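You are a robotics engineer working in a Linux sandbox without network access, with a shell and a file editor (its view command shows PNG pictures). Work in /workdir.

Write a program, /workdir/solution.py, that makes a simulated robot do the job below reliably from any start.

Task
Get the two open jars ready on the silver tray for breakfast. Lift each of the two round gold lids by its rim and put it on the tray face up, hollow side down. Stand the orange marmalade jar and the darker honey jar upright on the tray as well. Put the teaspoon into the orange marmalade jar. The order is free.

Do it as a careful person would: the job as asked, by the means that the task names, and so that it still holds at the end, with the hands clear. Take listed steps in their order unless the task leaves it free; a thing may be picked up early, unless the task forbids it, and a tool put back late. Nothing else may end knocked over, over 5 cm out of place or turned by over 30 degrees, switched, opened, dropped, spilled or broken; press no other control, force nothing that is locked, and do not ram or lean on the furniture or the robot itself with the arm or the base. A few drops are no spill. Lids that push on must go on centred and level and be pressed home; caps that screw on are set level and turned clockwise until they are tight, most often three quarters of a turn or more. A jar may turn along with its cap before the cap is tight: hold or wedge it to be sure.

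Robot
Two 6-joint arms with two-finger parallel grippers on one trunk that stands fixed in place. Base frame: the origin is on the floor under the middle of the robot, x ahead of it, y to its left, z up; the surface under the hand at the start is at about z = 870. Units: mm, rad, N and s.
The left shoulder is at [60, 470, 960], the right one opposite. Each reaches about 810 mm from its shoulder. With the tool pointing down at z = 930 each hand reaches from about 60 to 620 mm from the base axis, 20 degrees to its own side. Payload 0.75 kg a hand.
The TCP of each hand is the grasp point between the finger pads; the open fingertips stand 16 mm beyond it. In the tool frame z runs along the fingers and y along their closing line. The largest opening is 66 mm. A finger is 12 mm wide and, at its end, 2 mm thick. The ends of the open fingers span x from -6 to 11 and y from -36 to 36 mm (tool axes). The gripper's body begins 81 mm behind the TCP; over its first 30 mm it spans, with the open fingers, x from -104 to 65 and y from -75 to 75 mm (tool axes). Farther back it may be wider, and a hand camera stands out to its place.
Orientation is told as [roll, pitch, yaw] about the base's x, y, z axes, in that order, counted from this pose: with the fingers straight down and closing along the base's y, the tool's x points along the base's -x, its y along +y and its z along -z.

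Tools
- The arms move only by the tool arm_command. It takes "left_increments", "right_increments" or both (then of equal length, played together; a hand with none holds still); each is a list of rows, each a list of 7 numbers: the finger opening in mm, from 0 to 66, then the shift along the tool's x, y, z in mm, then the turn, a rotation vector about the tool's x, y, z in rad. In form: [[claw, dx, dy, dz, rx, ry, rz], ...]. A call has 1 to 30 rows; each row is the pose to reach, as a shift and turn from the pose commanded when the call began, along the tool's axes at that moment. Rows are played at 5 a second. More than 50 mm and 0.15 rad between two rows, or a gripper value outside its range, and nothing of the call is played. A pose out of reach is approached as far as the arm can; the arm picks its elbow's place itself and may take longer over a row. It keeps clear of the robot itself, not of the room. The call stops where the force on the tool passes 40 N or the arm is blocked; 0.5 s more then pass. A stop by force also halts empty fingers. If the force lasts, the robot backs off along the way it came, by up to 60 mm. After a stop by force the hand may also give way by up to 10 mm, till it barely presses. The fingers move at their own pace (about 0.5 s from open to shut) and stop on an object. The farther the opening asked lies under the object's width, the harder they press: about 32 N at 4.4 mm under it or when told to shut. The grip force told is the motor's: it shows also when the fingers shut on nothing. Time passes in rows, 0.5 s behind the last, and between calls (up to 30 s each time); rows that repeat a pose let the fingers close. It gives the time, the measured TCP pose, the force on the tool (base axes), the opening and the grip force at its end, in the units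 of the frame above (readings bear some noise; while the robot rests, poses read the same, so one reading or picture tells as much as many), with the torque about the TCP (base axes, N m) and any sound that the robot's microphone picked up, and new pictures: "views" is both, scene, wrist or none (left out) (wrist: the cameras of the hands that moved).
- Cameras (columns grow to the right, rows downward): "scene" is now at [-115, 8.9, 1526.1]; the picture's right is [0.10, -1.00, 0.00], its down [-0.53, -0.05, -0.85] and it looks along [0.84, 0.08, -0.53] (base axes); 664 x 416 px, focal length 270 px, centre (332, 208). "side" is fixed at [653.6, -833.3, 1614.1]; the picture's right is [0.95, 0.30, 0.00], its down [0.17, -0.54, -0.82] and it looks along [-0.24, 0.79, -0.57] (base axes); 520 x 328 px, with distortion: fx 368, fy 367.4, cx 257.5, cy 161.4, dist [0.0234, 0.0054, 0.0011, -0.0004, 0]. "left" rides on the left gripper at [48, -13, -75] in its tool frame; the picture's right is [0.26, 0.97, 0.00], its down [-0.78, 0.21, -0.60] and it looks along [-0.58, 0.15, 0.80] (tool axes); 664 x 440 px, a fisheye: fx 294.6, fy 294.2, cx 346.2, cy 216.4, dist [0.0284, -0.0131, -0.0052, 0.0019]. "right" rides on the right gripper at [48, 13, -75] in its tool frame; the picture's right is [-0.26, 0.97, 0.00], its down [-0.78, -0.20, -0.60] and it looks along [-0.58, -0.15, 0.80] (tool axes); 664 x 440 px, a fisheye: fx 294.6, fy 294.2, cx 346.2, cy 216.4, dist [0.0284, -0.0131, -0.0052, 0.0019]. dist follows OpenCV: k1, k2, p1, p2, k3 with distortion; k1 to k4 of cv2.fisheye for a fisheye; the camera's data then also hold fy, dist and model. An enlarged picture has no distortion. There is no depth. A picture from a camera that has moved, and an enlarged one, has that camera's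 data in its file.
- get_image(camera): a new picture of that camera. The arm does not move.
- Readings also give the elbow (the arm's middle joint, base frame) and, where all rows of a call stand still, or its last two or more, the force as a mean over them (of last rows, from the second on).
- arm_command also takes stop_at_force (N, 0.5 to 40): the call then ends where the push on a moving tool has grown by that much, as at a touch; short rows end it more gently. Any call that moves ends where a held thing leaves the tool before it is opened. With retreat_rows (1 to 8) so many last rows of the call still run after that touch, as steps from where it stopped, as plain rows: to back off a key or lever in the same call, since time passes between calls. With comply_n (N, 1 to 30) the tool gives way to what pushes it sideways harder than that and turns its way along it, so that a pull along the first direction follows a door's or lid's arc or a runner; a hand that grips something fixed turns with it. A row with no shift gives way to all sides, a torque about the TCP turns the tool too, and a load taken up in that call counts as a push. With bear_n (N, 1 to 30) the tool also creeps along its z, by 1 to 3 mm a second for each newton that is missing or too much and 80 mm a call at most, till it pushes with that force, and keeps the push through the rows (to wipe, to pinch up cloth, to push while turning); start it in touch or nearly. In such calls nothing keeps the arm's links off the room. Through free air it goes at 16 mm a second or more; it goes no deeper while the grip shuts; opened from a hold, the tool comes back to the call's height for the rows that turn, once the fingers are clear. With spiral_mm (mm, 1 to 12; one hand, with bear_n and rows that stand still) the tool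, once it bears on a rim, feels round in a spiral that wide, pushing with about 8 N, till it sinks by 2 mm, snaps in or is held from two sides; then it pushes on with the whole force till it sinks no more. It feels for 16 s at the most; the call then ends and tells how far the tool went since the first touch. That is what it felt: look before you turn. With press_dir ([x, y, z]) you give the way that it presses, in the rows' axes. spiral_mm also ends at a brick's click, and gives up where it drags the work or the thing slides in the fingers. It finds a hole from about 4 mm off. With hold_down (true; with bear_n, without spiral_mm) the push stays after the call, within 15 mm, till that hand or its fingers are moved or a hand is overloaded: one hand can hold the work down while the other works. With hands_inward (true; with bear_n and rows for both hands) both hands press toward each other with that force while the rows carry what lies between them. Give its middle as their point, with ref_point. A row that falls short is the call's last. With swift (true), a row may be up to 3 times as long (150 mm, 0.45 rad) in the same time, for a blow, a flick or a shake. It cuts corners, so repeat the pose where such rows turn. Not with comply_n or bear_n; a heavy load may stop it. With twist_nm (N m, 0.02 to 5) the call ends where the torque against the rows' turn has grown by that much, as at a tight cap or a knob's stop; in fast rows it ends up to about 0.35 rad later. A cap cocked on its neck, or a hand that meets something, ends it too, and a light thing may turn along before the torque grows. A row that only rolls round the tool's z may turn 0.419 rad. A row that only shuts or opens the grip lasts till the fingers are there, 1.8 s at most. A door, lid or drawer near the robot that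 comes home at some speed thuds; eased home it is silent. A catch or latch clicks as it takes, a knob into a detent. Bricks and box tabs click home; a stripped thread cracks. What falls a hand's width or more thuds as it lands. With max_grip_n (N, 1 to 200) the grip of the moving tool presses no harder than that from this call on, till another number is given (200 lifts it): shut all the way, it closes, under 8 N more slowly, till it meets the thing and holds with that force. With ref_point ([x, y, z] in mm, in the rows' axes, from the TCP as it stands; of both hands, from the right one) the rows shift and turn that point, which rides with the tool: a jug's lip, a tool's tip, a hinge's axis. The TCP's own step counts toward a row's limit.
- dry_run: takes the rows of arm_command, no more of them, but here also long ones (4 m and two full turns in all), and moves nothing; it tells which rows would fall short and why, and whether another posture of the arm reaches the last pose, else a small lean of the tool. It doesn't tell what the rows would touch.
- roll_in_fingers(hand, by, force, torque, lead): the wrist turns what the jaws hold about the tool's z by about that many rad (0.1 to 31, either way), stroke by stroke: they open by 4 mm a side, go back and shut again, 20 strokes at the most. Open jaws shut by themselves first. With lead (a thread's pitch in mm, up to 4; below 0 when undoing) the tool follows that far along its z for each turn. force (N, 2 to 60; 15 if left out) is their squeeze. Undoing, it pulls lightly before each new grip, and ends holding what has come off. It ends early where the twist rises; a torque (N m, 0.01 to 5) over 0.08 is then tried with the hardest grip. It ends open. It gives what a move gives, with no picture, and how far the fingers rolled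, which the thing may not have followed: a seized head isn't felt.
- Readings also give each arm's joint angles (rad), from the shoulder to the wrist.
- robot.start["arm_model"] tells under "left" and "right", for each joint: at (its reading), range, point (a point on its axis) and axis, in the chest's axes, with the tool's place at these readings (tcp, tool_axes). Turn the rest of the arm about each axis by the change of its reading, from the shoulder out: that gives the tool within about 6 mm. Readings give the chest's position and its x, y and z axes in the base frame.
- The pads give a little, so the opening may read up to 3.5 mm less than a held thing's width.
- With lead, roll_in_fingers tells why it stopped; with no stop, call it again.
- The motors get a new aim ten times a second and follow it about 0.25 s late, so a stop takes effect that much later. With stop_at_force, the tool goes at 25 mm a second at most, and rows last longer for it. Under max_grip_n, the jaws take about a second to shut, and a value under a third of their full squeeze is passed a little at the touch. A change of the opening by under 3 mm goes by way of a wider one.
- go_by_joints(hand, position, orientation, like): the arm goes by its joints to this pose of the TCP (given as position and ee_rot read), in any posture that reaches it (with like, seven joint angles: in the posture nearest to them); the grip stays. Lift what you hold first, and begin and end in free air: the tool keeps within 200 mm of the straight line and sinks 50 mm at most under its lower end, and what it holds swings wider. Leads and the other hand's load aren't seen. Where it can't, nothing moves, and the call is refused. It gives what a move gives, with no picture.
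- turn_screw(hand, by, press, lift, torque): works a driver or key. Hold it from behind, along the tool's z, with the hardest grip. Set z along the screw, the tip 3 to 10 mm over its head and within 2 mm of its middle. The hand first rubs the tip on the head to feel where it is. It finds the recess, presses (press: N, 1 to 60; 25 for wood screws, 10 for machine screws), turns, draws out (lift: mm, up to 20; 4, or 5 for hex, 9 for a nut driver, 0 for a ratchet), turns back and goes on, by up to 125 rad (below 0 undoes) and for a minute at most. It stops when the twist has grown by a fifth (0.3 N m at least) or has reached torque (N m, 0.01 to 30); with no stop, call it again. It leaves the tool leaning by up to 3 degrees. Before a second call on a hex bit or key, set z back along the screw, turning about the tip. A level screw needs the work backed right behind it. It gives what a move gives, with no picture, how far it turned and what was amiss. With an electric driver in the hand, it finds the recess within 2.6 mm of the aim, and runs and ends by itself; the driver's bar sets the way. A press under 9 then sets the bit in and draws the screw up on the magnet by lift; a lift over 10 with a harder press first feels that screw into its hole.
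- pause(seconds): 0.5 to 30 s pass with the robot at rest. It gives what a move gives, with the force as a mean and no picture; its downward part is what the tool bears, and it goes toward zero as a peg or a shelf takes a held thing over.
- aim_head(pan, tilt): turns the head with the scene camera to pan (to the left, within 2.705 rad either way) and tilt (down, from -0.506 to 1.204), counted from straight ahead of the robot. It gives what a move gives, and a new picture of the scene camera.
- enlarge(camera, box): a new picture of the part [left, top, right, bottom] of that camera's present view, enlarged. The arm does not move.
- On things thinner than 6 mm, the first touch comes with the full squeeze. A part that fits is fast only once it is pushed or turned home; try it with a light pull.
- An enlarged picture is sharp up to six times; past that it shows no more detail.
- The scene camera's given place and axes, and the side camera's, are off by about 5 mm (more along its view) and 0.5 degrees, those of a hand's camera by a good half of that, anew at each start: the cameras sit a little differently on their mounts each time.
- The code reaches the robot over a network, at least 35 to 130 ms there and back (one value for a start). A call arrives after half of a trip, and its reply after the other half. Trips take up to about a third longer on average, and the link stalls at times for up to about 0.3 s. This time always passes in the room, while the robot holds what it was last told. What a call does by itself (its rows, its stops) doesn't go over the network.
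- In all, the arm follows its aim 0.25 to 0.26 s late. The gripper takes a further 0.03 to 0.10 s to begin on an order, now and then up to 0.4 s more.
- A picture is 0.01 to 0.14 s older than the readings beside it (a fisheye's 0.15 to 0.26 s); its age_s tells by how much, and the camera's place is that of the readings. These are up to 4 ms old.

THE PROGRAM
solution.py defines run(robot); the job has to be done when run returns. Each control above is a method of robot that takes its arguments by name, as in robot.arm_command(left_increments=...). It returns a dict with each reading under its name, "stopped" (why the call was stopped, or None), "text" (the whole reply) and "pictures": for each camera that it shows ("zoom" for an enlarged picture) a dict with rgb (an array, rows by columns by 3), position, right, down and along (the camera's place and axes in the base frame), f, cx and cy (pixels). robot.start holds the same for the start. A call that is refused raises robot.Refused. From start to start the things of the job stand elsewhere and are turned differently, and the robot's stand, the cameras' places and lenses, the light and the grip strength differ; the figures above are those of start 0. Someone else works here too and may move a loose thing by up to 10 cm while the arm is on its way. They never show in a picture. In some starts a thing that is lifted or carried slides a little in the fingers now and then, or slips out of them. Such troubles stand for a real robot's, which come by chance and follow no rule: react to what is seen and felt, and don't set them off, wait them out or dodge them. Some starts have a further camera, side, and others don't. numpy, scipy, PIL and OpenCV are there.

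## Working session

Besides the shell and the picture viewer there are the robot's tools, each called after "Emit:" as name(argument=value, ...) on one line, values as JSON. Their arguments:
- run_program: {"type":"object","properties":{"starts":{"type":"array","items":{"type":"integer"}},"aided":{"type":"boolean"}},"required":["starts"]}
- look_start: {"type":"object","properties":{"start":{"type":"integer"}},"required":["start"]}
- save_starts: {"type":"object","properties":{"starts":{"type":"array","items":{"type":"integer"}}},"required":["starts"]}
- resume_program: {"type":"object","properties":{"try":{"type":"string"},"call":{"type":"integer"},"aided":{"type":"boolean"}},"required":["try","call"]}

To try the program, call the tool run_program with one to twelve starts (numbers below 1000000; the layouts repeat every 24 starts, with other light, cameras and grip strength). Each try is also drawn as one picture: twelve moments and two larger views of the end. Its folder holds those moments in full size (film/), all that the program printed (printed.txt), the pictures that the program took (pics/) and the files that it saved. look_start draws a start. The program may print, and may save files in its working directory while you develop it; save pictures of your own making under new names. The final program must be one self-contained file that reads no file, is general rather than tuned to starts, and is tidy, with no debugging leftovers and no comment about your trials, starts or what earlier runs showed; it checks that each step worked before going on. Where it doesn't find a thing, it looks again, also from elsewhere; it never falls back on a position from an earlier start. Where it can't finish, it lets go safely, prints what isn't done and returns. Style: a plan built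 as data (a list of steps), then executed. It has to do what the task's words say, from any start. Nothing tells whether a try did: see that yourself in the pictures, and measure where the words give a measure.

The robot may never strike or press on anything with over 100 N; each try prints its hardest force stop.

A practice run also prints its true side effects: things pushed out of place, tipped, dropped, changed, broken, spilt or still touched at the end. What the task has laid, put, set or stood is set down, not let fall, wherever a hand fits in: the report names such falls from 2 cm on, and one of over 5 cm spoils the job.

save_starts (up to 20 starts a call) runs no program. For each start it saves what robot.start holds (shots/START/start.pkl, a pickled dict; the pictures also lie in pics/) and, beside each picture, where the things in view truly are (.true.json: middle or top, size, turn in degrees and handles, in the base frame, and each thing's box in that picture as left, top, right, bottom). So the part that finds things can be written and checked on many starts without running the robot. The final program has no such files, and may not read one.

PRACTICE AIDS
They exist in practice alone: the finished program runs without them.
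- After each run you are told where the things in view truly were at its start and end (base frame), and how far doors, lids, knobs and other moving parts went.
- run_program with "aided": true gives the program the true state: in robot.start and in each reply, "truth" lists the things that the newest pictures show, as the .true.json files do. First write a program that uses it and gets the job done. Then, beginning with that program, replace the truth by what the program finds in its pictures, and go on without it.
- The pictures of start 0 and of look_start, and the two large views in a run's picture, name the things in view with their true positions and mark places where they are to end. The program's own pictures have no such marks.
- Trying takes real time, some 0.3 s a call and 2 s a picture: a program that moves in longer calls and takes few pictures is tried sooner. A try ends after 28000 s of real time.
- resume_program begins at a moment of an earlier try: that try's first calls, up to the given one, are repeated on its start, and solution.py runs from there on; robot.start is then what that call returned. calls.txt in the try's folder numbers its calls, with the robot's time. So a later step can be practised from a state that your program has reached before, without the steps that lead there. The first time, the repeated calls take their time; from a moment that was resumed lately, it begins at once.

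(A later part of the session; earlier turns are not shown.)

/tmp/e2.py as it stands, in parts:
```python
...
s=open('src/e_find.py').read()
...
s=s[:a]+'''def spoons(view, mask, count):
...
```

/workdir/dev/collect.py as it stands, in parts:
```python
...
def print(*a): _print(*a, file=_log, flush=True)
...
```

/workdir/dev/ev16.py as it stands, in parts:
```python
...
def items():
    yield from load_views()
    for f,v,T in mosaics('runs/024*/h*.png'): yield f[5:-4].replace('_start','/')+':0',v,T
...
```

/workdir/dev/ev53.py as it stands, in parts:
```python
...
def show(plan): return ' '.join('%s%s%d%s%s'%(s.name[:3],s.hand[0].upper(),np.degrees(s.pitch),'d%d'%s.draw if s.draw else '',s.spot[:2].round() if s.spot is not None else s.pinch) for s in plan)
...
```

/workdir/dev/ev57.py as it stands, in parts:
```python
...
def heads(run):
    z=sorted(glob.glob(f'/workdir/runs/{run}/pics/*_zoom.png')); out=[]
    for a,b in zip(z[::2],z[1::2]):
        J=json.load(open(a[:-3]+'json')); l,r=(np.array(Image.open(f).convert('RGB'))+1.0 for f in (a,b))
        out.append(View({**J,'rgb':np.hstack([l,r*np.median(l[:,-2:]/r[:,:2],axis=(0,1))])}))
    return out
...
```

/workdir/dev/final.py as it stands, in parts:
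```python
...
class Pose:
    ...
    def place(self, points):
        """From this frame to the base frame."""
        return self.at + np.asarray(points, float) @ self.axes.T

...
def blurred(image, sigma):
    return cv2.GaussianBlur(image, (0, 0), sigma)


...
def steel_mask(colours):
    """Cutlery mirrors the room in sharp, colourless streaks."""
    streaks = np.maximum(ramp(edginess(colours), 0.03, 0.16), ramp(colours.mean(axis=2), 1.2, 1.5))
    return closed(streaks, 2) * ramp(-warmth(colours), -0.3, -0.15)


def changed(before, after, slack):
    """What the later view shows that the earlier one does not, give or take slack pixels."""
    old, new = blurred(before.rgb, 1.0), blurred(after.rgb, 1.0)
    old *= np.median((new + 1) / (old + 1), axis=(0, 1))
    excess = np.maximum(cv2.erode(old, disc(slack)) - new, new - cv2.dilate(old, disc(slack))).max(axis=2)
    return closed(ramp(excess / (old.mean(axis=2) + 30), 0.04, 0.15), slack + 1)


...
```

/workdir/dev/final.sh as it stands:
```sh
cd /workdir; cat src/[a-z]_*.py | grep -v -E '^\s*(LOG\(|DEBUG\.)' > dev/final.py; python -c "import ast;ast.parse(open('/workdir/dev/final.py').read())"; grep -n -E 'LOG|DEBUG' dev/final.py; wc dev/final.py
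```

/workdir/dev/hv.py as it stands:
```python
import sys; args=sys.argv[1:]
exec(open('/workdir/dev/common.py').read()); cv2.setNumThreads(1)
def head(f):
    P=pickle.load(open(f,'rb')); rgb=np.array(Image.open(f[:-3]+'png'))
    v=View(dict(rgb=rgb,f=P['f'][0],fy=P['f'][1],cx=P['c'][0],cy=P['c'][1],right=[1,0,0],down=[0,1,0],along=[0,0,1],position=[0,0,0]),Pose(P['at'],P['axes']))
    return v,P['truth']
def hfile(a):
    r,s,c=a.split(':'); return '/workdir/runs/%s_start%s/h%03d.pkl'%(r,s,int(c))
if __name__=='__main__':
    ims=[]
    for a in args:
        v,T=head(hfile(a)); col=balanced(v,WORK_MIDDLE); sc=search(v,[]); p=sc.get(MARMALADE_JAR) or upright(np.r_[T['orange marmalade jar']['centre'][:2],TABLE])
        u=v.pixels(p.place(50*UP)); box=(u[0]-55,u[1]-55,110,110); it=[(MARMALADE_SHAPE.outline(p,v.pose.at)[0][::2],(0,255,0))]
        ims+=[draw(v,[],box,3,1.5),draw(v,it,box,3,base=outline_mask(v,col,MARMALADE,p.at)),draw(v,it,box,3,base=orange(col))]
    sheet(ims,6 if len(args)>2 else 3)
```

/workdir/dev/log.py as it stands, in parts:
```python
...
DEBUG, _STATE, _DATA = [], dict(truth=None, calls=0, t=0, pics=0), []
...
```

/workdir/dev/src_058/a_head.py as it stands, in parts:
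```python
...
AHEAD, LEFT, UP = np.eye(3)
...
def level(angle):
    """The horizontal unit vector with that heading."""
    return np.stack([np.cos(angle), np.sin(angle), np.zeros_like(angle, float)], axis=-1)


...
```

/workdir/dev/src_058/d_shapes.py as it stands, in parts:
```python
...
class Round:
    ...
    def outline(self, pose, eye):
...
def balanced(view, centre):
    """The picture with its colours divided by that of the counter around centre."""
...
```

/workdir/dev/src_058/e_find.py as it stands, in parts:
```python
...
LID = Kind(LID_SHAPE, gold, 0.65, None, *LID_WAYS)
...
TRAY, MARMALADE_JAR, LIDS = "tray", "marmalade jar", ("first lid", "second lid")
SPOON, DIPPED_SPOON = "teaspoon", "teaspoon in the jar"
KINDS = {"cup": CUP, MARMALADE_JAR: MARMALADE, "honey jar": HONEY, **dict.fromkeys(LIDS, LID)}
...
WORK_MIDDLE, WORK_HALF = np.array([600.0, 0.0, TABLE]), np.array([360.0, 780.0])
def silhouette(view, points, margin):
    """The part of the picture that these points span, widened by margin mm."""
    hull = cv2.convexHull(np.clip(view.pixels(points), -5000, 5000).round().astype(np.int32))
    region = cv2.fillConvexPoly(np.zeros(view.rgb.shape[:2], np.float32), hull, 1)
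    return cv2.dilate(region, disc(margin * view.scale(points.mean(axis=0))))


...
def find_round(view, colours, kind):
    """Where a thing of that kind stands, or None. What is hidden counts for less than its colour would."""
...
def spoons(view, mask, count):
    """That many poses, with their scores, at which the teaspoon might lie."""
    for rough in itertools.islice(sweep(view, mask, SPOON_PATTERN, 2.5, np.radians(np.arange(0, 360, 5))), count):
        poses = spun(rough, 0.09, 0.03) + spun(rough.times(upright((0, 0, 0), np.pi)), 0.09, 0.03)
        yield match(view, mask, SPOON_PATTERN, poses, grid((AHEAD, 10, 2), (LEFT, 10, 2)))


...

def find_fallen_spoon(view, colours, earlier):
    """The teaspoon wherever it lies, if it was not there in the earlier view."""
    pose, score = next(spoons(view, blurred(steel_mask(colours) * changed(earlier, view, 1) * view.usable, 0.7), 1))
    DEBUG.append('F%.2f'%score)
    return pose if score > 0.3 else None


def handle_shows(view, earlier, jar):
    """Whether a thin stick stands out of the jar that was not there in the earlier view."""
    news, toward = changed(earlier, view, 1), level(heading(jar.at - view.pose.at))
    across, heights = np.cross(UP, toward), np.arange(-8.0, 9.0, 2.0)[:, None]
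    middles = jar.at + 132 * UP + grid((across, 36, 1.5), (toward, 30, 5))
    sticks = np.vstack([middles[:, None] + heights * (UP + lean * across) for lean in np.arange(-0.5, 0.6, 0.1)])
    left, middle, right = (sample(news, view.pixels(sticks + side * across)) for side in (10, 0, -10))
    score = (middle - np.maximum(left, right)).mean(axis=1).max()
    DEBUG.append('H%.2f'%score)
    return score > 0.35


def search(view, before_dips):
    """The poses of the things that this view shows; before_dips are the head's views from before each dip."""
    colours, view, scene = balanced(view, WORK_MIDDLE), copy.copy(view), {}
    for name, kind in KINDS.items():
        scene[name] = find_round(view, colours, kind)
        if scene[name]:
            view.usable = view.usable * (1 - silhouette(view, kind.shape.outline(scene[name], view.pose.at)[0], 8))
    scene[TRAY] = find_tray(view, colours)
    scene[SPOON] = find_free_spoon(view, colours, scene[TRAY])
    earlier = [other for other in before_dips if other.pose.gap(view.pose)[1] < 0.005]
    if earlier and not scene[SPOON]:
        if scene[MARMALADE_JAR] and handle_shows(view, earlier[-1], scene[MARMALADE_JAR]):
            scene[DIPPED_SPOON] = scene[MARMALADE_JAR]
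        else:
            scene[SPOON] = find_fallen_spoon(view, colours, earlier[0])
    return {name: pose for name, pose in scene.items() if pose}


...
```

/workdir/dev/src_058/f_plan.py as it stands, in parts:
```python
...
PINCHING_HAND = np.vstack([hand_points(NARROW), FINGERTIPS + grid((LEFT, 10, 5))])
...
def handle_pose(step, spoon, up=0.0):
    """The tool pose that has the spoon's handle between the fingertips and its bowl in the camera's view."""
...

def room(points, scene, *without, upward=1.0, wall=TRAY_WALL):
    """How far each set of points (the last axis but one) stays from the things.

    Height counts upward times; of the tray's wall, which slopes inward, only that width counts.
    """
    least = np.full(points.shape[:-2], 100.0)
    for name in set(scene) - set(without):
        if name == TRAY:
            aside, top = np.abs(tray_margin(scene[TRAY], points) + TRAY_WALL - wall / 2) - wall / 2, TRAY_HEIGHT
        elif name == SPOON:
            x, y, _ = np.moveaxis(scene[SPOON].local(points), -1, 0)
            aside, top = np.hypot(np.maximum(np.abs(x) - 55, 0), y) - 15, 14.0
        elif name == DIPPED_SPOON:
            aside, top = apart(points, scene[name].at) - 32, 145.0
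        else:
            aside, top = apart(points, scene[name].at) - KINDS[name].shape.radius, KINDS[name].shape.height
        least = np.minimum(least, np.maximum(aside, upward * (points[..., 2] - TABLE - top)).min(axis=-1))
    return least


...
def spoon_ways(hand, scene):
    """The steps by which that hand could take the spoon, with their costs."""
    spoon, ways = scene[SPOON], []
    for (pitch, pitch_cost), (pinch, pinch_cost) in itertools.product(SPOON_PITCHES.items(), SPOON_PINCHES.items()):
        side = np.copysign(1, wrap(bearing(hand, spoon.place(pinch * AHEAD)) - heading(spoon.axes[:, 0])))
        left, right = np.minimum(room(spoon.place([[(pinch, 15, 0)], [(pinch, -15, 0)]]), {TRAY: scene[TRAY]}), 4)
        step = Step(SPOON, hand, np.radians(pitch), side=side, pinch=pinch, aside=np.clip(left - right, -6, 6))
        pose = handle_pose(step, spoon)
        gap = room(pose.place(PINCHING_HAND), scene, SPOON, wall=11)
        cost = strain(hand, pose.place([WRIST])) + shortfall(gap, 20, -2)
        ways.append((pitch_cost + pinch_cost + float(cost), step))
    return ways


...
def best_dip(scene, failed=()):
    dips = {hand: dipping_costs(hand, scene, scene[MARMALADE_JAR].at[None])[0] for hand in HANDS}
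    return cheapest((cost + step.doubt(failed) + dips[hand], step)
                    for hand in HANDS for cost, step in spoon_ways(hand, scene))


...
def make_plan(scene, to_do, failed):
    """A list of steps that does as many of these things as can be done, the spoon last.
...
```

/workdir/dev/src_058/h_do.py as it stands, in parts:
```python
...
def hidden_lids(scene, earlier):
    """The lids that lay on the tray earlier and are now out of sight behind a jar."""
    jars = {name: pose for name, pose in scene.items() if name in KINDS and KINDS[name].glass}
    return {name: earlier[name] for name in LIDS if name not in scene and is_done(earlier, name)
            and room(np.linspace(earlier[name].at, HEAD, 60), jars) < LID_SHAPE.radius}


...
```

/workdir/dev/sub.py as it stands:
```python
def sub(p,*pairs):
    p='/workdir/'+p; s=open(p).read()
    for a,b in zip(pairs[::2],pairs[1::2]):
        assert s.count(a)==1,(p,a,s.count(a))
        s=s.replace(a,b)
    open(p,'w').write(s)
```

```bash
cd /workdir && python - <<'EOF'
exec(open('dev/sub.py').read())
sub('src/e_find.py',
'''def find_fallen_spoon(view, colours, earlier):
    """The teaspoon wherever it lies, if it was not there in the earlier view."""
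    pose, score = next(spoons(view, blurred(steel_mask(colours) * changed(earlier, view, 1) * view.usable, 0.7), 1))
    DEBUG.append('F%.2f'%score)
    return pose if score > 0.3 else None


def handle_shows(view, earlier, jar):
    """Whether a thin stick stands out of the jar that was not there in the earlier view."""
''',
'''def fallen_spoon(view, colours, earlier):
    """The likeliest pose, with its score, of a teaspoon that lies where there was none in the earlier view."""
    return next(spoons(view, blurred(steel_mask(colours) * changed(earlier, view, 1) * view.usable, 0.7), 1))


def handle_score(view, earlier, jar):
    """How clearly a thin stick stands out of the jar that was not there in the earlier view."""
''',
'''    score = (middle - np.maximum(left, right)).mean(axis=1).max()
    DEBUG.append('H%.2f'%score)
    return score > 0.35
''',
'''    return (middle - np.maximum(left, right)).mean(axis=1).max()
''',
'''        if scene[MARMALADE_JAR] and handle_shows(view, earlier[-1], scene[MARMALADE_JAR]):
            scene[DIPPED_SPOON] = scene[MARMALADE_JAR]
        else:
            scene[SPOON] = find_fallen_spoon(view, colours, earlier[0])
''',
'''        pose, lying = fallen_spoon(view, colours, earlier[0])
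        standing = handle_score(view, earlier[-1], scene[MARMALADE_JAR]) if scene[MARMALADE_JAR] else 0.0
        DEBUG.append('H%.2f F%.2f'%(standing,lying))
        if standing > max(lying, 0.35):
            scene[DIPPED_SPOON] = scene[MARMALADE_JAR]
        elif lying > 0.3:
            scene[SPOON] = pose
''')
sub('src/f_plan.py',
'''def room(points, scene''',
'''def jars_in(scene):
    return {name: pose for name, pose in scene.items() if name in KINDS and KINDS[name].glass}


def room(points, scene''',
'''        gap = room(pose.place(PINCHING_HAND), scene, SPOON, wall=11)
''',
'''        points = pose.place(PINCHING_HAND)
        gap = min(room(points, scene, SPOON, wall=11), room(points, jars_in(scene)) - 10)
''')
sub('src/h_do.py',
'''    jars = {name: pose for name, pose in scene.items() if name in KINDS and KINDS[name].glass}
    return {name: earlier''','''    return {name: earlier''',
'''HEAD, 60), jars) < LID''','''HEAD, 60), jars_in(scene)) < LID''')
EOF
sh dev/final.sh; awk 'length>120' dev/final.py; cat dev/ev54.py; grep -l scenes.pkl dev/*.py; cat dev/log.py
```

```text
 1526  9017 72611 dev/final.py
import os,sys; os.environ['OMP_NUM_THREADS']='1'; os.environ['OPENBLAS_NUM_THREADS']='1'
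ARG=sys.argv[1:]; sys.argv=sys.argv[:1]
exec(open('dev/ev53.py').read())
def perturbed(s,seed):
    rng=np.random.default_rng(seed*100+s); dx,dy=rng.normal(0,11),rng.normal(0,7)
    sc={n:p.shifted(np.array([dx*(p.at[0]+100)/700+rng.normal(0,1.5),dy+rng.normal(0,1.5),0])) for n,p in scene_of(s).items()}
    sc[TRAY]=sc[TRAY].times(upright((0,0,0),rng.normal(0,.01))).shifted(np.array([rng.normal(0,4),0,0]))
    return sc
def missing(sc,plan):
    now=dict(sc)
    for st in plan:
        if st.spot is not None: now[st.name]=upright(st.spot)
    return [n for n in TO_MOVE if not on_tray(now,n)]+([] if plan and plan[-1].name==SPOON else [SPOON])
if ARG:
  for seed in eval(ARG[1]):
    for s in eval(ARG[0]):
        sc=perturbed(s,seed); t0=time.time(); plan=make_plan(sc,list(JOB),[]); miss=missing(sc,plan)
        print(s,seed,'%.0fs'%(time.time()-t0),len(plan),'MISS %s'%miss if miss else '',costs_of(sc,plan),flush=True)
dev/ev55.py
dev/mkscenes.py


# ---------------------------------------------------------------- development logging
import pickle, time, traceback
from PIL import Image
np.set_printoptions(precision=1, suppress=True, linewidth=200)
_log = open('log.txt', 'w')
DEBUG, _STATE, _DATA = [], dict(truth=None, calls=0, t=0, pics=0), []
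def say(*a): print('%3d %5.0f' % (_STATE['calls'], _STATE['t']), *a, file=_log, flush=True)
def _draw(v, items, name):
    im = np.clip(v.rgb * 1.2, 0, 255).astype(np.uint8)
    for pts, col in items:
        for u in v.pixels(pts):
            if np.all(np.abs(u) < 5000): cv2.circle(im, (int(u[0] * 16), int(u[1] * 16)), 10, col, -1, cv2.LINE_AA, 4)
    cv2.putText(im, '%d %s' % (_STATE['calls'], name), (8, 22), 0, .7, (255, 255, 0), 2)
    Image.fromarray(im).save('v%03d.jpg' % _STATE['calls'], quality=88)
def _truth(name, near):
    key = {'first lid': 'lid', 'second lid': 'lid', 'marmalade jar': 'orange marmalade jar', 'tray': 'baking tray'}.get(name, name)
    c = [t for t in _STATE['truth'] or [] if t['name'] == key]
    return min(c, key=lambda t: apart(np.array(t['centre']), near)) if c else None
def _tell(name, near):
    t = _truth(name, near)
    return 'true %s foot %s tilt %s yaw %s' % (t['centre'][:2], t['foot_top_z'], t['tilt'], t['yaw']) if t else ''
def LOG(what, *a):
    if what == 'sight':
        name, view, found, cover, hand, expected = a
        say(' sight', name, 'sup %.2f vis %.2f cov %.2f' % (found.support, found.visible, cover), 'at', found.pose.at, 'moved', found.pose.at - expected.at,
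            'tilt', np.degrees(found.pose.axes[:2, 2] @ about_z(bearing(hand.hand, found.pose.at))[:2, :2]), 'mount %.2f' % hand.mount_support, _tell(name, found.pose.at))
        if KINDS[name].glass: pickle.dump(dict(name=name, rgb=cv2.imencode('.png', view.rgb.astype(np.uint8))[1], cam=(view.focal, view.middle, view.dist), view=(view.pose.at, view.pose.axes), tool=(hand.pose.at, hand.pose.axes), expected=(expected.at, expected.axes), found=(found.pose.at, found.pose.axes), support=found.support), open('s%03d.pkl' % _STATE['calls'], 'wb'))
        _draw(view, [(KINDS[name].shape.outline(found.pose, view.pose.at)[0], (0, 255, 0))], name)
    elif what == 'spoon':
        view, pose, score, hand, expected = a
        say(' spoon', '%.2f' % score, pose.at, 'moved', pose.at - expected.at, 'yaw %.1f' % np.degrees(heading(pose.axes[:, 0])), _tell(SPOON, pose.at))
        _draw(view, [(pose.place(SPOON_PATTERN[0][SPOON_PATTERN[1] < 0]), (0, 255, 0))], 'spoon')
    elif what == 'pair':
        empty, view, hand, held, score = a
        pickle.dump(dict(a=empty.rgb.astype(np.uint8), b=view.rgb.astype(np.uint8), cam=(view.focal, view.middle, view.dist), pa=(empty.pose.at, empty.pose.axes), pb=(view.pose.at, view.pose.axes), tool=(hand.pose.at, hand.pose.axes), hand=hand.hand, truth=dict(_STATE.get('all', {}))), open('p%03d.pkl' % _STATE['calls'], 'wb'))
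        _draw(view, [(hand.pose.times(held).place(SPOON_PATTERN[0][SPOON_PATTERN[1] < 0]), (0, 255, 0))], 'pair'); say('  pair %.2f tilt %.0f' % (score, np.degrees(np.arcsin(-hand.pose.times(held).axes[2, 0]))), held.place(_STATE['step'].pinch * AHEAD), _tell(SPOON, hand.pose.at))
    elif what == 'below':
        view, surface, share, area = a
        say('  below %.2f area %d' % (share, area)); _draw(view, [(surface, (0, 255, 0))], 'below %.2f' % share)
    elif what == 'at':
        tag, hand, goal = a
        if 'gripped' in tag: _STATE['gripped'] = True
        say(' ', tag, 'err', (hand.pose.at - goal.at) @ about_z(bearing(hand.hand, goal.at)), 'deg', np.degrees(turn_of(hand.pose.axes @ goal.axes.T) @ about_z(bearing(hand.hand, goal.at))),
            'w %.1f' % hand.width, 'F', np.array(_STATE['reply'][hand.hand + '_contact_force']) @ about_z(bearing(hand.hand, goal.at)), 'q', hand.joints.round(2).tolist())
    elif what == 'look':
        hand, tag = a
        if LOOKS or tag == 'spoon left': _draw(hand.look(), [], tag)
        name = _STATE['step'].name
        say('  look', tag, _tell(name, hand.pose.at))
    elif what == 'scene':
        sc = a[0]; out = []
        for n, p in sc.items():
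            t = _truth(n, p.at); out.append('%s %s%s' % (n[:3], p.at[:2].round(), '%s' % (p.at - t['centre'])[:2].round() if t else ''))
        say('scene', *out, *DEBUG); DEBUG.clear()
    elif what == 'step':
        s = _STATE['step'] = a[0]; _STATE['gripped'] = False
        say('STEP', s.name, s.hand, round(np.degrees(s.pitch)), s.skew, s.draw, s.spot if s.spot is not None else s.pinch)
    else:
        say(what, *a)
def _note_truth(truth):
    _STATE['truth'] = truth; T = _STATE.setdefault('all', {})
    for t in truth:
        if 'size' not in t: continue
        n = t['name']
        if n == 'lid': n = 'lid%d' % (t['size'][0] > 60.5)
        mine = _STATE.get('step') and {'first lid': 'lid', 'second lid': 'lid', MARMALADE_JAR: 'orange marmalade jar'}.get(_STATE['step'].name, _STATE['step'].name) == t['name'] and _STATE.get('gripped')
        if n in T and not mine and (np.linalg.norm(np.subtract(T[n]['centre'], t['centre'])) > 4 or abs(T[n]['tilt'] - t['tilt']) > 4):
            say('MOVED', n, T[n]['centre'], '->', t['centre'], 'yaw', T[n]['yaw'], '->', t['yaw'], 'tilt', t['tilt'])
        T[n] = t
class _Spy:
    def __init__(self, robot): self._robot, self.start, self.Refused = robot, robot.start, robot.Refused
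    def __getattr__(self, name):
        def call(**k):
            r = getattr(self._robot, name)(**k)
            _STATE['reply'] = r; _STATE['calls'] += 1; _STATE['t'] = r.get('t', _STATE['t'])
            if r.get('truth'): _note_truth(r['truth'])
            if r.get('stopped'): say('STOPPED', r['stopped'])
            for line in r['text'].split('\n'):
                if 'sound' in line or 'heard' in line: say('SOUND', line)
            return r
        return call
_play = Arm.play
_joints = open('joints.txt', 'w')
def _logged_play(self, aims, **options):
    try: _play(self, aims, **options)
    finally:
        f = lambda v: ' '.join('%5d' % round(x * 1000) for x in v)
        print(_STATE['calls'], self.hand[0], 'n%2d' % len(aims), 'q', f(self.joints), '| lag', f(self.joints - joints_for(self.hand, aims[-1])), '| z %.1f' % self.pose.at[2], 'F', np.array(_STATE['reply'][self.hand + '_contact_force']) @ about_z(self.joints[0]), file=_joints, flush=True)
Arm.play = _logged_play
_head_view = head_view
def head_view(robot, pan):
    view = _head_view(robot, pan)
    Image.fromarray(view.rgb.astype(np.uint8)).save('h%03d.png' % _STATE['calls'])
    pickle.dump(dict(at=view.pose.at, axes=view.pose.axes, f=view.focal, c=view.middle, truth=dict(_STATE.get('all', {}))), open('h%03d.pkl' % _STATE['calls'], 'wb'))
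    return view
_run = run
LOOKS = False
def run(robot):
    if robot.start.get('truth'): _note_truth(robot.start['truth'])
    spy = _Spy(robot)
    if 'left' not in robot.start.get('pictures', {}):
        spy.start = {**robot.start, 'pictures': {h: robot.get_image(camera=h)['pictures'][h] for h in HANDS}}
        _init = Arm.__init__
        def init(self, *a):
            _init(self, *a); self.aim = resting(self.hand, 0.5)
        Arm.__init__ = init
    try: _run(spy)
    except Exception: say(traceback.format_exc()); print(traceback.format_exc()[-300:])
```

```bash
cd /workdir && cat dev/ev53.py | head -30; cat > dev/ev59.py <<'EOF'
import sys; B=sys.argv[1:]; sys.argv=sys.argv[:1]
exec(open('dev/ev57.py').read())
V=heads('059_start181')
print(len(V))
for k in (-2,-1):
    DEBUG.clear(); sc=search(V[k],V[-3:k]); print({n:p.at[:2].round() for n,p in sc.items()},DEBUG[10:])
    if SPOON in sc:
        t0=time.time(); plan=make_plan(sc,[SPOON],[]); print(show(plan),best_dip(sc)[0],time.time()-t0)
        for st in plan:
            if st.name==SPOON: print([(n,round(float(room(handle_pose(st,sc[SPOON]).place(PINCHING_HAND),{n:sc[n]})),1)) for n in sc if n!=SPOON])
EOF
python dev/ev59.py
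```

```text
import os; os.environ['OMP_NUM_THREADS']='1'; os.environ['OPENBLAS_NUM_THREADS']='1'
__name__='x'; exec(open('dev/ev6.py').read())
import sys; args=sys.argv[1:]; sys.argv=sys.argv[:1]
exec(open('dev/hv.py').read().split("def head")[1].join(['def head','']).split("if __name__")[0])
def scene_at(a):
    v,T=head(hfile(a)); return search(v,[])
def show(plan): return ' '.join('%s%s%d%s%s'%(s.name[:3],s.hand[0].upper(),np.degrees(s.pitch),'d%d'%s.draw if s.draw else '',s.spot[:2].round() if s.spot is not None else s.pinch) for s in plan)
if args:
  for a in args:
    sc=scene_at(a); print({n:(p.at[:2].round(),round(np.degrees(heading(p.axes[:,0])))) for n,p in sc.items()})
    things=frozenset(n for n in TO_MOVE if not on_tray(sc,n))
    for n in sorted(things):
        print(n,[ '%.1f %s'%(c,show([s])) for c,s in ways_to_do(n,sc,[])])
    t0=time.time(); c,p,left=best_order(sc,things,True,[]); print('%.0fs'%(time.time()-t0),c,show(p),left)
    if left:
        t0=time.time(); c,p,left=best_order(sc,things,True,[],first=left); print('%.0fs'%(time.time()-t0),c,show(p),left)
8
{'cup': array([912., 192.]), 'marmalade jar': array([680., 229.]), 'honey jar': array([603.,  -8.]), 'first lid': array([599., 166.]), 'second lid': array([566., 254.]), 'tray': array([616., 138.]), 'teaspoon': array([566., 196.])} [0.4, '0.46/0.95/0.00', '0.47/0.00/0.54', '0.26/0.00/0.68', '0.37/0.96/0.76', 'H0.00 F0.47']
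teaL-8-12 22.775759672133724 30.815796613693237
[('cup', 100.0), ('marmalade jar', 17.4), ('honey jar', 87.3), ('first lid', -0.6), ('second lid', 7.5), ('tray', 40.0)]
{'cup': array([912., 192.]), 'marmalade jar': array([690., 232.]), 'honey jar': array([603.,  -8.]), 'first lid': array([565., 256.]), 'second lid': array([598., 166.]), 'tray': array([616., 138.]), 'teaspoon': array([569., 211.])} [0.39, '0.45/0.95/0.00', '0.47/0.00/0.54', '0.26/0.00/0.68', '0.37/0.95/0.76', 'H0.38 F0.44']
teaL00 25.529041019718996 21.97021746635437
[('cup', 100.0), ('marmalade jar', 17.4), ('honey jar', 100.0), ('first lid', -0.2), ('second lid', 6.0), ('tray', 39.0)]
```

```bash
cd /workdir && cat > dev/ev60.py <<'EOF'
import sys; B=sys.argv[1:]; sys.argv=sys.argv[:1]
exec(open('dev/ev57.py').read())
for r in sorted(sum((glob.glob('/workdir/runs/%s_start*'%b) for b in B),[])):
    r=r.split('/')[-1]; V=heads(r)
    if len(V)<3: continue
    last=V[-1]; earlier=[v for v in V[:-1] if v.pose.gap(last.pose)[1]<0.005]
    if not earlier: continue
    col=balanced(last,WORK_MIDDLE); view=copy.copy(last); sc={}
    for name,kind in KINDS.items():
        sc[name]=find_round(view,col,kind)
        if sc[name]: view.usable=view.usable*(1-silhouette(view,kind.shape.outline(sc[name],view.pose.at)[0],8))
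    jar=sc[MARMALADE_JAR]
    if not jar: continue
    H=handle_score(view,earlier[-1],jar); p,F=fallen_spoon(view,col,earlier[-1])
    v2=copy.copy(view); ring=40*level(np.arange(0,6.3,0.4))
    v2.usable=view.usable*(1-silhouette(view,jar.place(np.vstack([ring+100*UP,ring+150*UP])),0))
    p2,F2=fallen_spoon(v2,col,earlier[-1])
    print(r,'H%.2f F%.2f F2 %.2f'%(H,F,F2),(p.at-jar.at)[:2].round(),(p2.at-jar.at)[:2].round(),flush=True)
EOF
(python dev/ev60.py 048 051 052 > dev/o1.txt 2>&1 &  python dev/ev60.py 058 059 057 > dev/o2.txt 2>&1; wait); cat dev/o1.txt dev/o2.txt
```

```text
048_start73 H0.00 F0.00 F2 0.00 [ -627. -1126.] [ -627. -1126.]
048_start76 H0.96 F0.35 F2 0.34 [192.  86.] [192.  96.]
048_start84 H1.00 F0.35 F2 0.08 [170. -96.] [-65.  81.]
048_start85 H1.00 F0.58 F2 0.58 [-67. 590.] [-67. 590.]
048_start86 H1.00 F0.50 F2 0.50 [-28. 597.] [-28. 597.]
048_start87 H1.00 F0.46 F2 0.46 [193. 442.] [193. 442.]
048_start88 H1.00 F0.44 F2 0.44 [ 13. 690.] [ 13. 690.]
048_start89 H0.00 F0.00 F2 0.00 [ -576. -1101.] [ -576. -1101.]
048_start90 H1.00 F0.48 F2 0.48 [133. 545.] [133. 545.]
048_start91 H0.58 F0.55 F2 0.55 [ 57. 651.] [ 57. 651.]
048_start92 H0.92 F0.52 F2 0.52 [-15. 587.] [-15. 587.]
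048_start93 H0.87 F0.50 F2 0.50 [-26. 619.] [-26. 619.]
051_start100 H0.37 F0.06 F2 0.04 [177. -43.] [-242.  106.]
051_start105 H1.00 F0.40 F2 0.00 [187.   6.] [-472. -982.]
051_start106 H1.00 F0.25 F2 0.06 [180.   7.] [-367.  -81.]
051_start107 H1.00 F0.28 F2 0.00 [194. -22.] [-203.   60.]
051_start108 H1.00 F0.48 F2 0.12 [251. -95.] [-451.  234.]
051_start109 H1.00 F0.40 F2 0.00 [218.  54.] [ -545. -1099.]
051_start110 H1.00 F0.36 F2 0.00 [256.  39.] [ -507. -1050.]
051_start112 H1.00 F0.12 F2 0.00 [188.  47.] [ 17. -57.]
051_start113 H1.00 F0.14 F2 0.01 [158.   9.] [-253.   76.]
051_start96 H1.00 F0.34 F2 0.00 [200.  59.] [ -480. -1060.]
051_start98 H1.00 F0.37 F2 0.00 [205. -13.] [-457. -792.]
052_start101 H1.00 F0.26 F2 0.00 [170.  11.] [193. 850.]
052_start111 H1.00 F0.35 F2 0.00 [208.  52.] [ -487. -1212.]
052_start114 H1.00 F0.30 F2 0.05 [241.  36.] [-346.  -15.]
052_start115 H1.00 F0.00 F2 0.00 [ -505. -1040.] [ -505. -1040.]
052_start116 H1.00 F0.28 F2 0.00 [237.  16.] [ -481. -1064.]
052_start117 H1.00 F0.15 F2 0.00 [180.  -2.] [ -528. -1030.]
052_start118 H1.00 F0.18 F2 0.05 [200.  -3.] [-213. -110.]
052_start119 H0.54 F0.80 F2 0.80 [22. 52.] [22. 52.]
052_start120 H1.00 F0.41 F2 0.00 [184.  56.] [ -491. -1068.]
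052_start121 H0.99 F0.13 F2 0.00 [158. -29.] [-435. -916.]
052_start95 H0.97 F0.19 F2 0.03 [185. -18.] [-285.  125.]
052_start99 H1.00 F0.37 F2 0.02 [222. -80.] [-352.  -67.]
057_start143 H0.98 F0.17 F2 0.04 [164. -33.] [-209.  167.]
057_start154 H1.00 F0.23 F2 0.05 [205.  15.] [-372.  -78.]
057_start155 H1.00 F0.20 F2 0.00 [165. -25.] [-194.   68.]
057_start156 H1.00 F0.38 F2 0.10 [ 191. -107.] [-304.  280.]
057_start157 H1.00 F0.45 F2 0.00 [221.  64.] [ -544. -1137.]
057_start158 H1.00 F0.33 F2 0.00 [249.  41.] [ -498. -1056.]
057_start159 H1.00 F0.39 F2 0.25 [209.  63.] [ -195. -1023.]
057_start160 H1.00 F0.20 F2 0.00 [259.  48.] [ -533. -1049.]
057_start161 H0.95 F0.05 F2 0.05 [-247.   75.] [-247.   75.]
057_start162 H1.00 F0.37 F2 0.12 [206.  30.] [-204.   44.]
057_start163 H0.94 F0.59 F2 0.59 [-209. -118.] [-209. -118.]
057_start164 H1.00 F0.16 F2 0.16 [-485.  655.] [-485.  655.]
058_start165 H1.00 F0.27 F2 0.00 [243.   9.] [-198. -142.]
058_start166 H1.00 F0.13 F2 0.02 [187.   1.] [-214. -134.]
058_start167 H0.90 F0.12 F2 0.04 [172. -29.] [-290.  153.]
058_start168 H1.00 F0.12 F2 0.00 [184.  22.] [ -484. -1006.]
058_start169 H1.00 F0.22 F2 0.00 [159. -31.] [-416. -901.]
058_start170 H0.89 F0.13 F2 0.00 [179.  -9.] [-431. -806.]
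058_start171 H1.00 F0.33 F2 0.00 [242. -85.] [-338.  -61.]
058_start172 H1.00 F0.34 F2 0.04 [159. -38.] [-240.  125.]
058_start173 H0.99 F0.22 F2 0.00 [159.  17.] [-248.  -13.]
058_start174 H0.74 F0.10 F2 0.06 [184.  -6.] [-268.   59.]
058_start175 H1.00 F0.19 F2 0.00 [235. -18.] [  60. -911.]
058_start176 H1.00 F0.37 F2 0.04 [213.  53.] [-152. -878.]
059_start177 H1.00 F0.36 F2 0.00 [247.  17.] [ 84. -98.]
059_start178 H1.00 F0.17 F2 0.05 [185.   9.] [-372.  -72.]
059_start179 H1.00 F0.18 F2 0.00 [190. -26.] [-178.   62.]
059_start180 H1.00 F0.43 F2 0.11 [247. -85.] [-450.  201.]
059_start181 H0.38 F0.45 F2 0.45 [-113.  -17.] [-113.  -17.]
059_start182 H1.00 F0.33 F2 0.00 [194.  39.] [ -494. -1049.]
059_start183 H1.00 F0.30 F2 0.00 [207.  54.] [ -478. -1211.]
059_start184 H1.00 F0.00 F2 0.00 [  77. -135.] [  77. -135.]
059_start185 H1.00 F0.12 F2 0.00 [153.   9.] [-247.   73.]
059_start186 H1.00 F0.32 F2 0.05 [243.  36.] [-347.  -11.]
059_start187 H0.88 F0.14 F2 0.01 [210.  62.] [-460. -997.]
059_start188 H1.00 F0.19 F2 0.01 [179.  11.] [-445. -968.]
```

```bash
cd /workdir && python - <<'EOF'
exec(open('dev/sub.py').read())
sub('src/e_find.py','if standing > max(lying, 0.35):','if standing > max(lying + 0.15, 0.35):')
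EOF
(python dev/ev54.py 'range(12)' '[1]' > dev/o1.txt 2>&1 & python dev/ev54.py 'range(12,24)' '[1]' > dev/o2.txt 2>&1; wait); cut -c1-200 dev/o1.txt dev/o2.txt
```

```text
0 1 17s 5  fir 0.0+0.6 m61 | hon 0.0+0.9 m31 | sec 0.0+3.6 m33 | mar 0.0+0.8 m40 | dip 0.4 l p0 g-51
1 1 16s 5  sec 0.0+0.8 m61 | hon 0.0+0.9 m30 | mar 0.0+0.8 m54 | fir 0.0+1.3 m33 | dip 0.5 l p0 g-51
2 1 27s 6  sec 0.0+0.6 m61 | hon 0.0+0.9 m27 | mar 0.0+1.9 m26 | fir 0.0+2.7 m-93 | fir 2.8+1.9 m33 | dip 4.3 r p8 g-51
3 1 32s 6  fir 0.7+0.5 m37 | sec 0.7+0.5 m47 | hon 8.1+0.5 m27 | mar 0.0+0.7 m-127 | mar 7.2+0.7 m40 | dip 0.0 r p0 g-51
4 1 10s 5  sec 0.0+0.6 m61 | hon 0.0+1.3 m41 | fir 0.0+1.6 m33 | mar 0.0+0.7 m30 | dip 2.4 l p0 g-51
5 1 12s 5  hon 0.0+0.8 m31 | sec 0.0+1.4 m33 | mar 0.0+1.1 m68 | fir 0.0+5.0 m33 | dip 0.5 r p0 g-51
6 1 17s 6  sec 3.0+0.7 m61 | hon 0.0+0.7 m31 | fir 0.0+1.0 m-138 | fir 0.0+1.5 m33 | mar 0.0+0.8 m26 | dip 4.2 l p0 g-51
7 1 28s 5  sec 0.0+0.6 m61 | fir 0.0+0.6 m61 | mar 6.3+2.1 m25 | hon 7.2+0.8 m26 | dip 3.1 l p0 g-51
8 1 29s 5  fir 0.3+0.7 m61 | mar 7.4+0.6 m40 | sec 7.4+4.0 m33 | hon 0.0+4.0 m26 | dip 0.4 l p0 g-51
9 1 13s 5  sec 0.0+0.6 m61 | hon 0.0+1.0 m40 | fir 0.0+1.9 m33 | mar 0.0+1.0 m30 | dip 1.4 l p0 g-51
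10 1 14s 5  fir 1.8+0.7 m61 | mar 0.0+0.6 m26 | sec 0.0+3.8 m33 | hon 0.0+5.1 m31 | dip 0.0 l p0 g-51
11 1 17s 5  sec 0.0+0.7 m61 | hon 0.0+0.5 m30 | mar 0.0+0.8 m29 | fir 0.0+4.1 m33 | dip 3.4 l p0 g-51
12 1 22s 5  fir 0.0+0.7 m47 | sec 0.0+0.9 m51 | hon 0.0+0.5 m27 | mar 9.5+0.4 m25 | dip 0.4 r p0 g-51
13 1 19s 6  hon 0.0+0.7 m27 | fir 0.1+0.7 m61 | sec 0.0+0.5 m-132 | sec 0.0+1.7 m33 | mar 0.0+0.9 m40 | dip 0.6 l p0 g-51
14 1 14s 5  fir 0.0+0.7 m61 | mar 0.0+0.8 m25 | hon 0.0+0.8 m31 | sec 0.0+2.4 m33 | dip 0.0 l p0 g-51
15 1 27s 5  fir 0.3+0.7 m61 | mar 0.0+0.6 m39 | sec 4.0+4.0 m33 | hon 0.0+2.7 m26 | dip 0.4 l p0 g-51
16 1 18s 6  fir 0.0+0.6 m61 | mar 0.0+0.8 m39 | sec 0.0+0.5 m-111 | sec 0.0+1.8 m33 | hon 2.1+4.7 m31 | dip 0.4 l p0 g-51
17 1 14s 5  hon 0.0+0.5 m30 | sec 0.0+1.3 m33 | fir 0.0+3.3 m33 | mar 0.0+1.9 m26 | dip 1.4 r p0 g-51
18 1 18s 5  mar 0.0+0.6 m39 | fir 0.0+1.5 m33 | sec 0.0+5.3 m33 | hon 0.0+9.6 m31 | dip 0.0 l p0 g-51
19 1 17s 5  fir 0.0+1.5 m37 | hon 0.0+3.7 m27 | mar 0.0+0.6 m39 | sec 0.0+7.1 m23 | dip 1.4 l p0 g-51
20 1 17s 5  fir 0.0+0.8 m61 | hon 0.0+1.7 m27 | mar 0.0+0.7 m40 | sec 0.0+6.7 m23 | dip 1.4 l p0 g-51
21 1 12s 5  hon 0.0+0.8 m41 | sec 0.0+1.9 m33 | mar 0.0+1.3 m81 | fir 0.0+1.3 m33 | dip 7.0 l p0 g-25
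22 1 23s 5  fir 0.0+0.7 m61 | sec 0.0+1.2 m61 | hon 0.0+2.5 m26 | mar 0.0+0.8 m26 | dip 0.0 l p0 g-51
23 1 27s 5  hon 0.0+1.0 m41 | sec 0.0+1.4 m37 | fir 0.8+6.6 m33 | mar 0.0+3.7 m12 | dip 7.1 l p0 g-51
```

```bash
cd /workdir && sh dev/final.sh && diff dev/final_058.py dev/final.py; cmp solution.py dev/final_058.py && echo "solution.py is still 058"; ls runs | tail -3
```

```text
 1526  9019 72618 dev/final.py
775,778c775,777
< def find_fallen_spoon(view, colours, earlier):
<     """The teaspoon wherever it lies, if it was not there in the earlier view."""
<     pose, score = next(spoons(view, blurred(steel_mask(colours) * changed(earlier, view, 1) * view.usable, 0.7), 1))
<     return pose if score > 0.3 else None
---
> def fallen_spoon(view, colours, earlier):
>     """The likeliest pose, with its score, of a teaspoon that lies where there was none in the earlier view."""
>     return next(spoons(view, blurred(steel_mask(colours) * changed(earlier, view, 1) * view.usable, 0.7), 1))
781,782c780,781
< def handle_shows(view, earlier, jar):
<     """Whether a thin stick stands out of the jar that was not there in the earlier view."""
---
> def handle_score(view, earlier, jar):
>     """How clearly a thin stick stands out of the jar that was not there in the earlier view."""
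788,789c787
<     score = (middle - np.maximum(left, right)).mean(axis=1).max()
<     return score > 0.35
---
>     return (middle - np.maximum(left, right)).mean(axis=1).max()
803c801,803
<         if scene[MARMALADE_JAR] and handle_shows(view, earlier[-1], scene[MARMALADE_JAR]):
---
>         pose, lying = fallen_spoon(view, colours, earlier[0])
>         standing = handle_score(view, earlier[-1], scene[MARMALADE_JAR]) if scene[MARMALADE_JAR] else 0.0
>         if standing > max(lying + 0.15, 0.35):
805,806c805,806
<         else:
<             scene[SPOON] = find_fallen_spoon(view, colours, earlier[0])
---
>         elif lying > 0.3:
>             scene[SPOON] = pose
935a936,939
> def jars_in(scene):
>     return {name: pose for name, pose in scene.items() if name in KINDS and KINDS[name].glass}
> 
> 
1042c1046,1047
<         gap = room(pose.place(PINCHING_HAND), scene, SPOON, wall=11)
---
>         points = pose.place(PINCHING_HAND)
>         gap = min(room(points, scene, SPOON, wall=11), room(points, jars_in(scene)) - 10)
1484d1488
<     jars = {name: pose for name, pose in scene.items() if name in KINDS and KINDS[name].glass}
1486c1490
<             and room(np.linspace(earlier[name].at, HEAD, 60), jars) < LID_SHAPE.radius}
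---
>             and room(np.linspace(earlier[name].at, HEAD, 60), jars_in(scene)) < LID_SHAPE.radius}
solution.py is still 058
059_start186
059_start187
059_start188
```

```bash
cd /workdir && cp dev/final.py solution.py && cp dev/final.py dev/final_060.py && cp -r src dev/src_060 && python -c "
import importlib.util as u; s=u.spec_from_file_location('s','solution.py'); m=u.module_from_spec(s); import sys; sys.modules['s']=m; s.loader.exec_module(m); print('ok', m.run)"; rm -rf __pycache__; python -m pyflakes solution.py 2>/dev/null
```

```text
ok <function run at 0x7f951a92d6c0>
```

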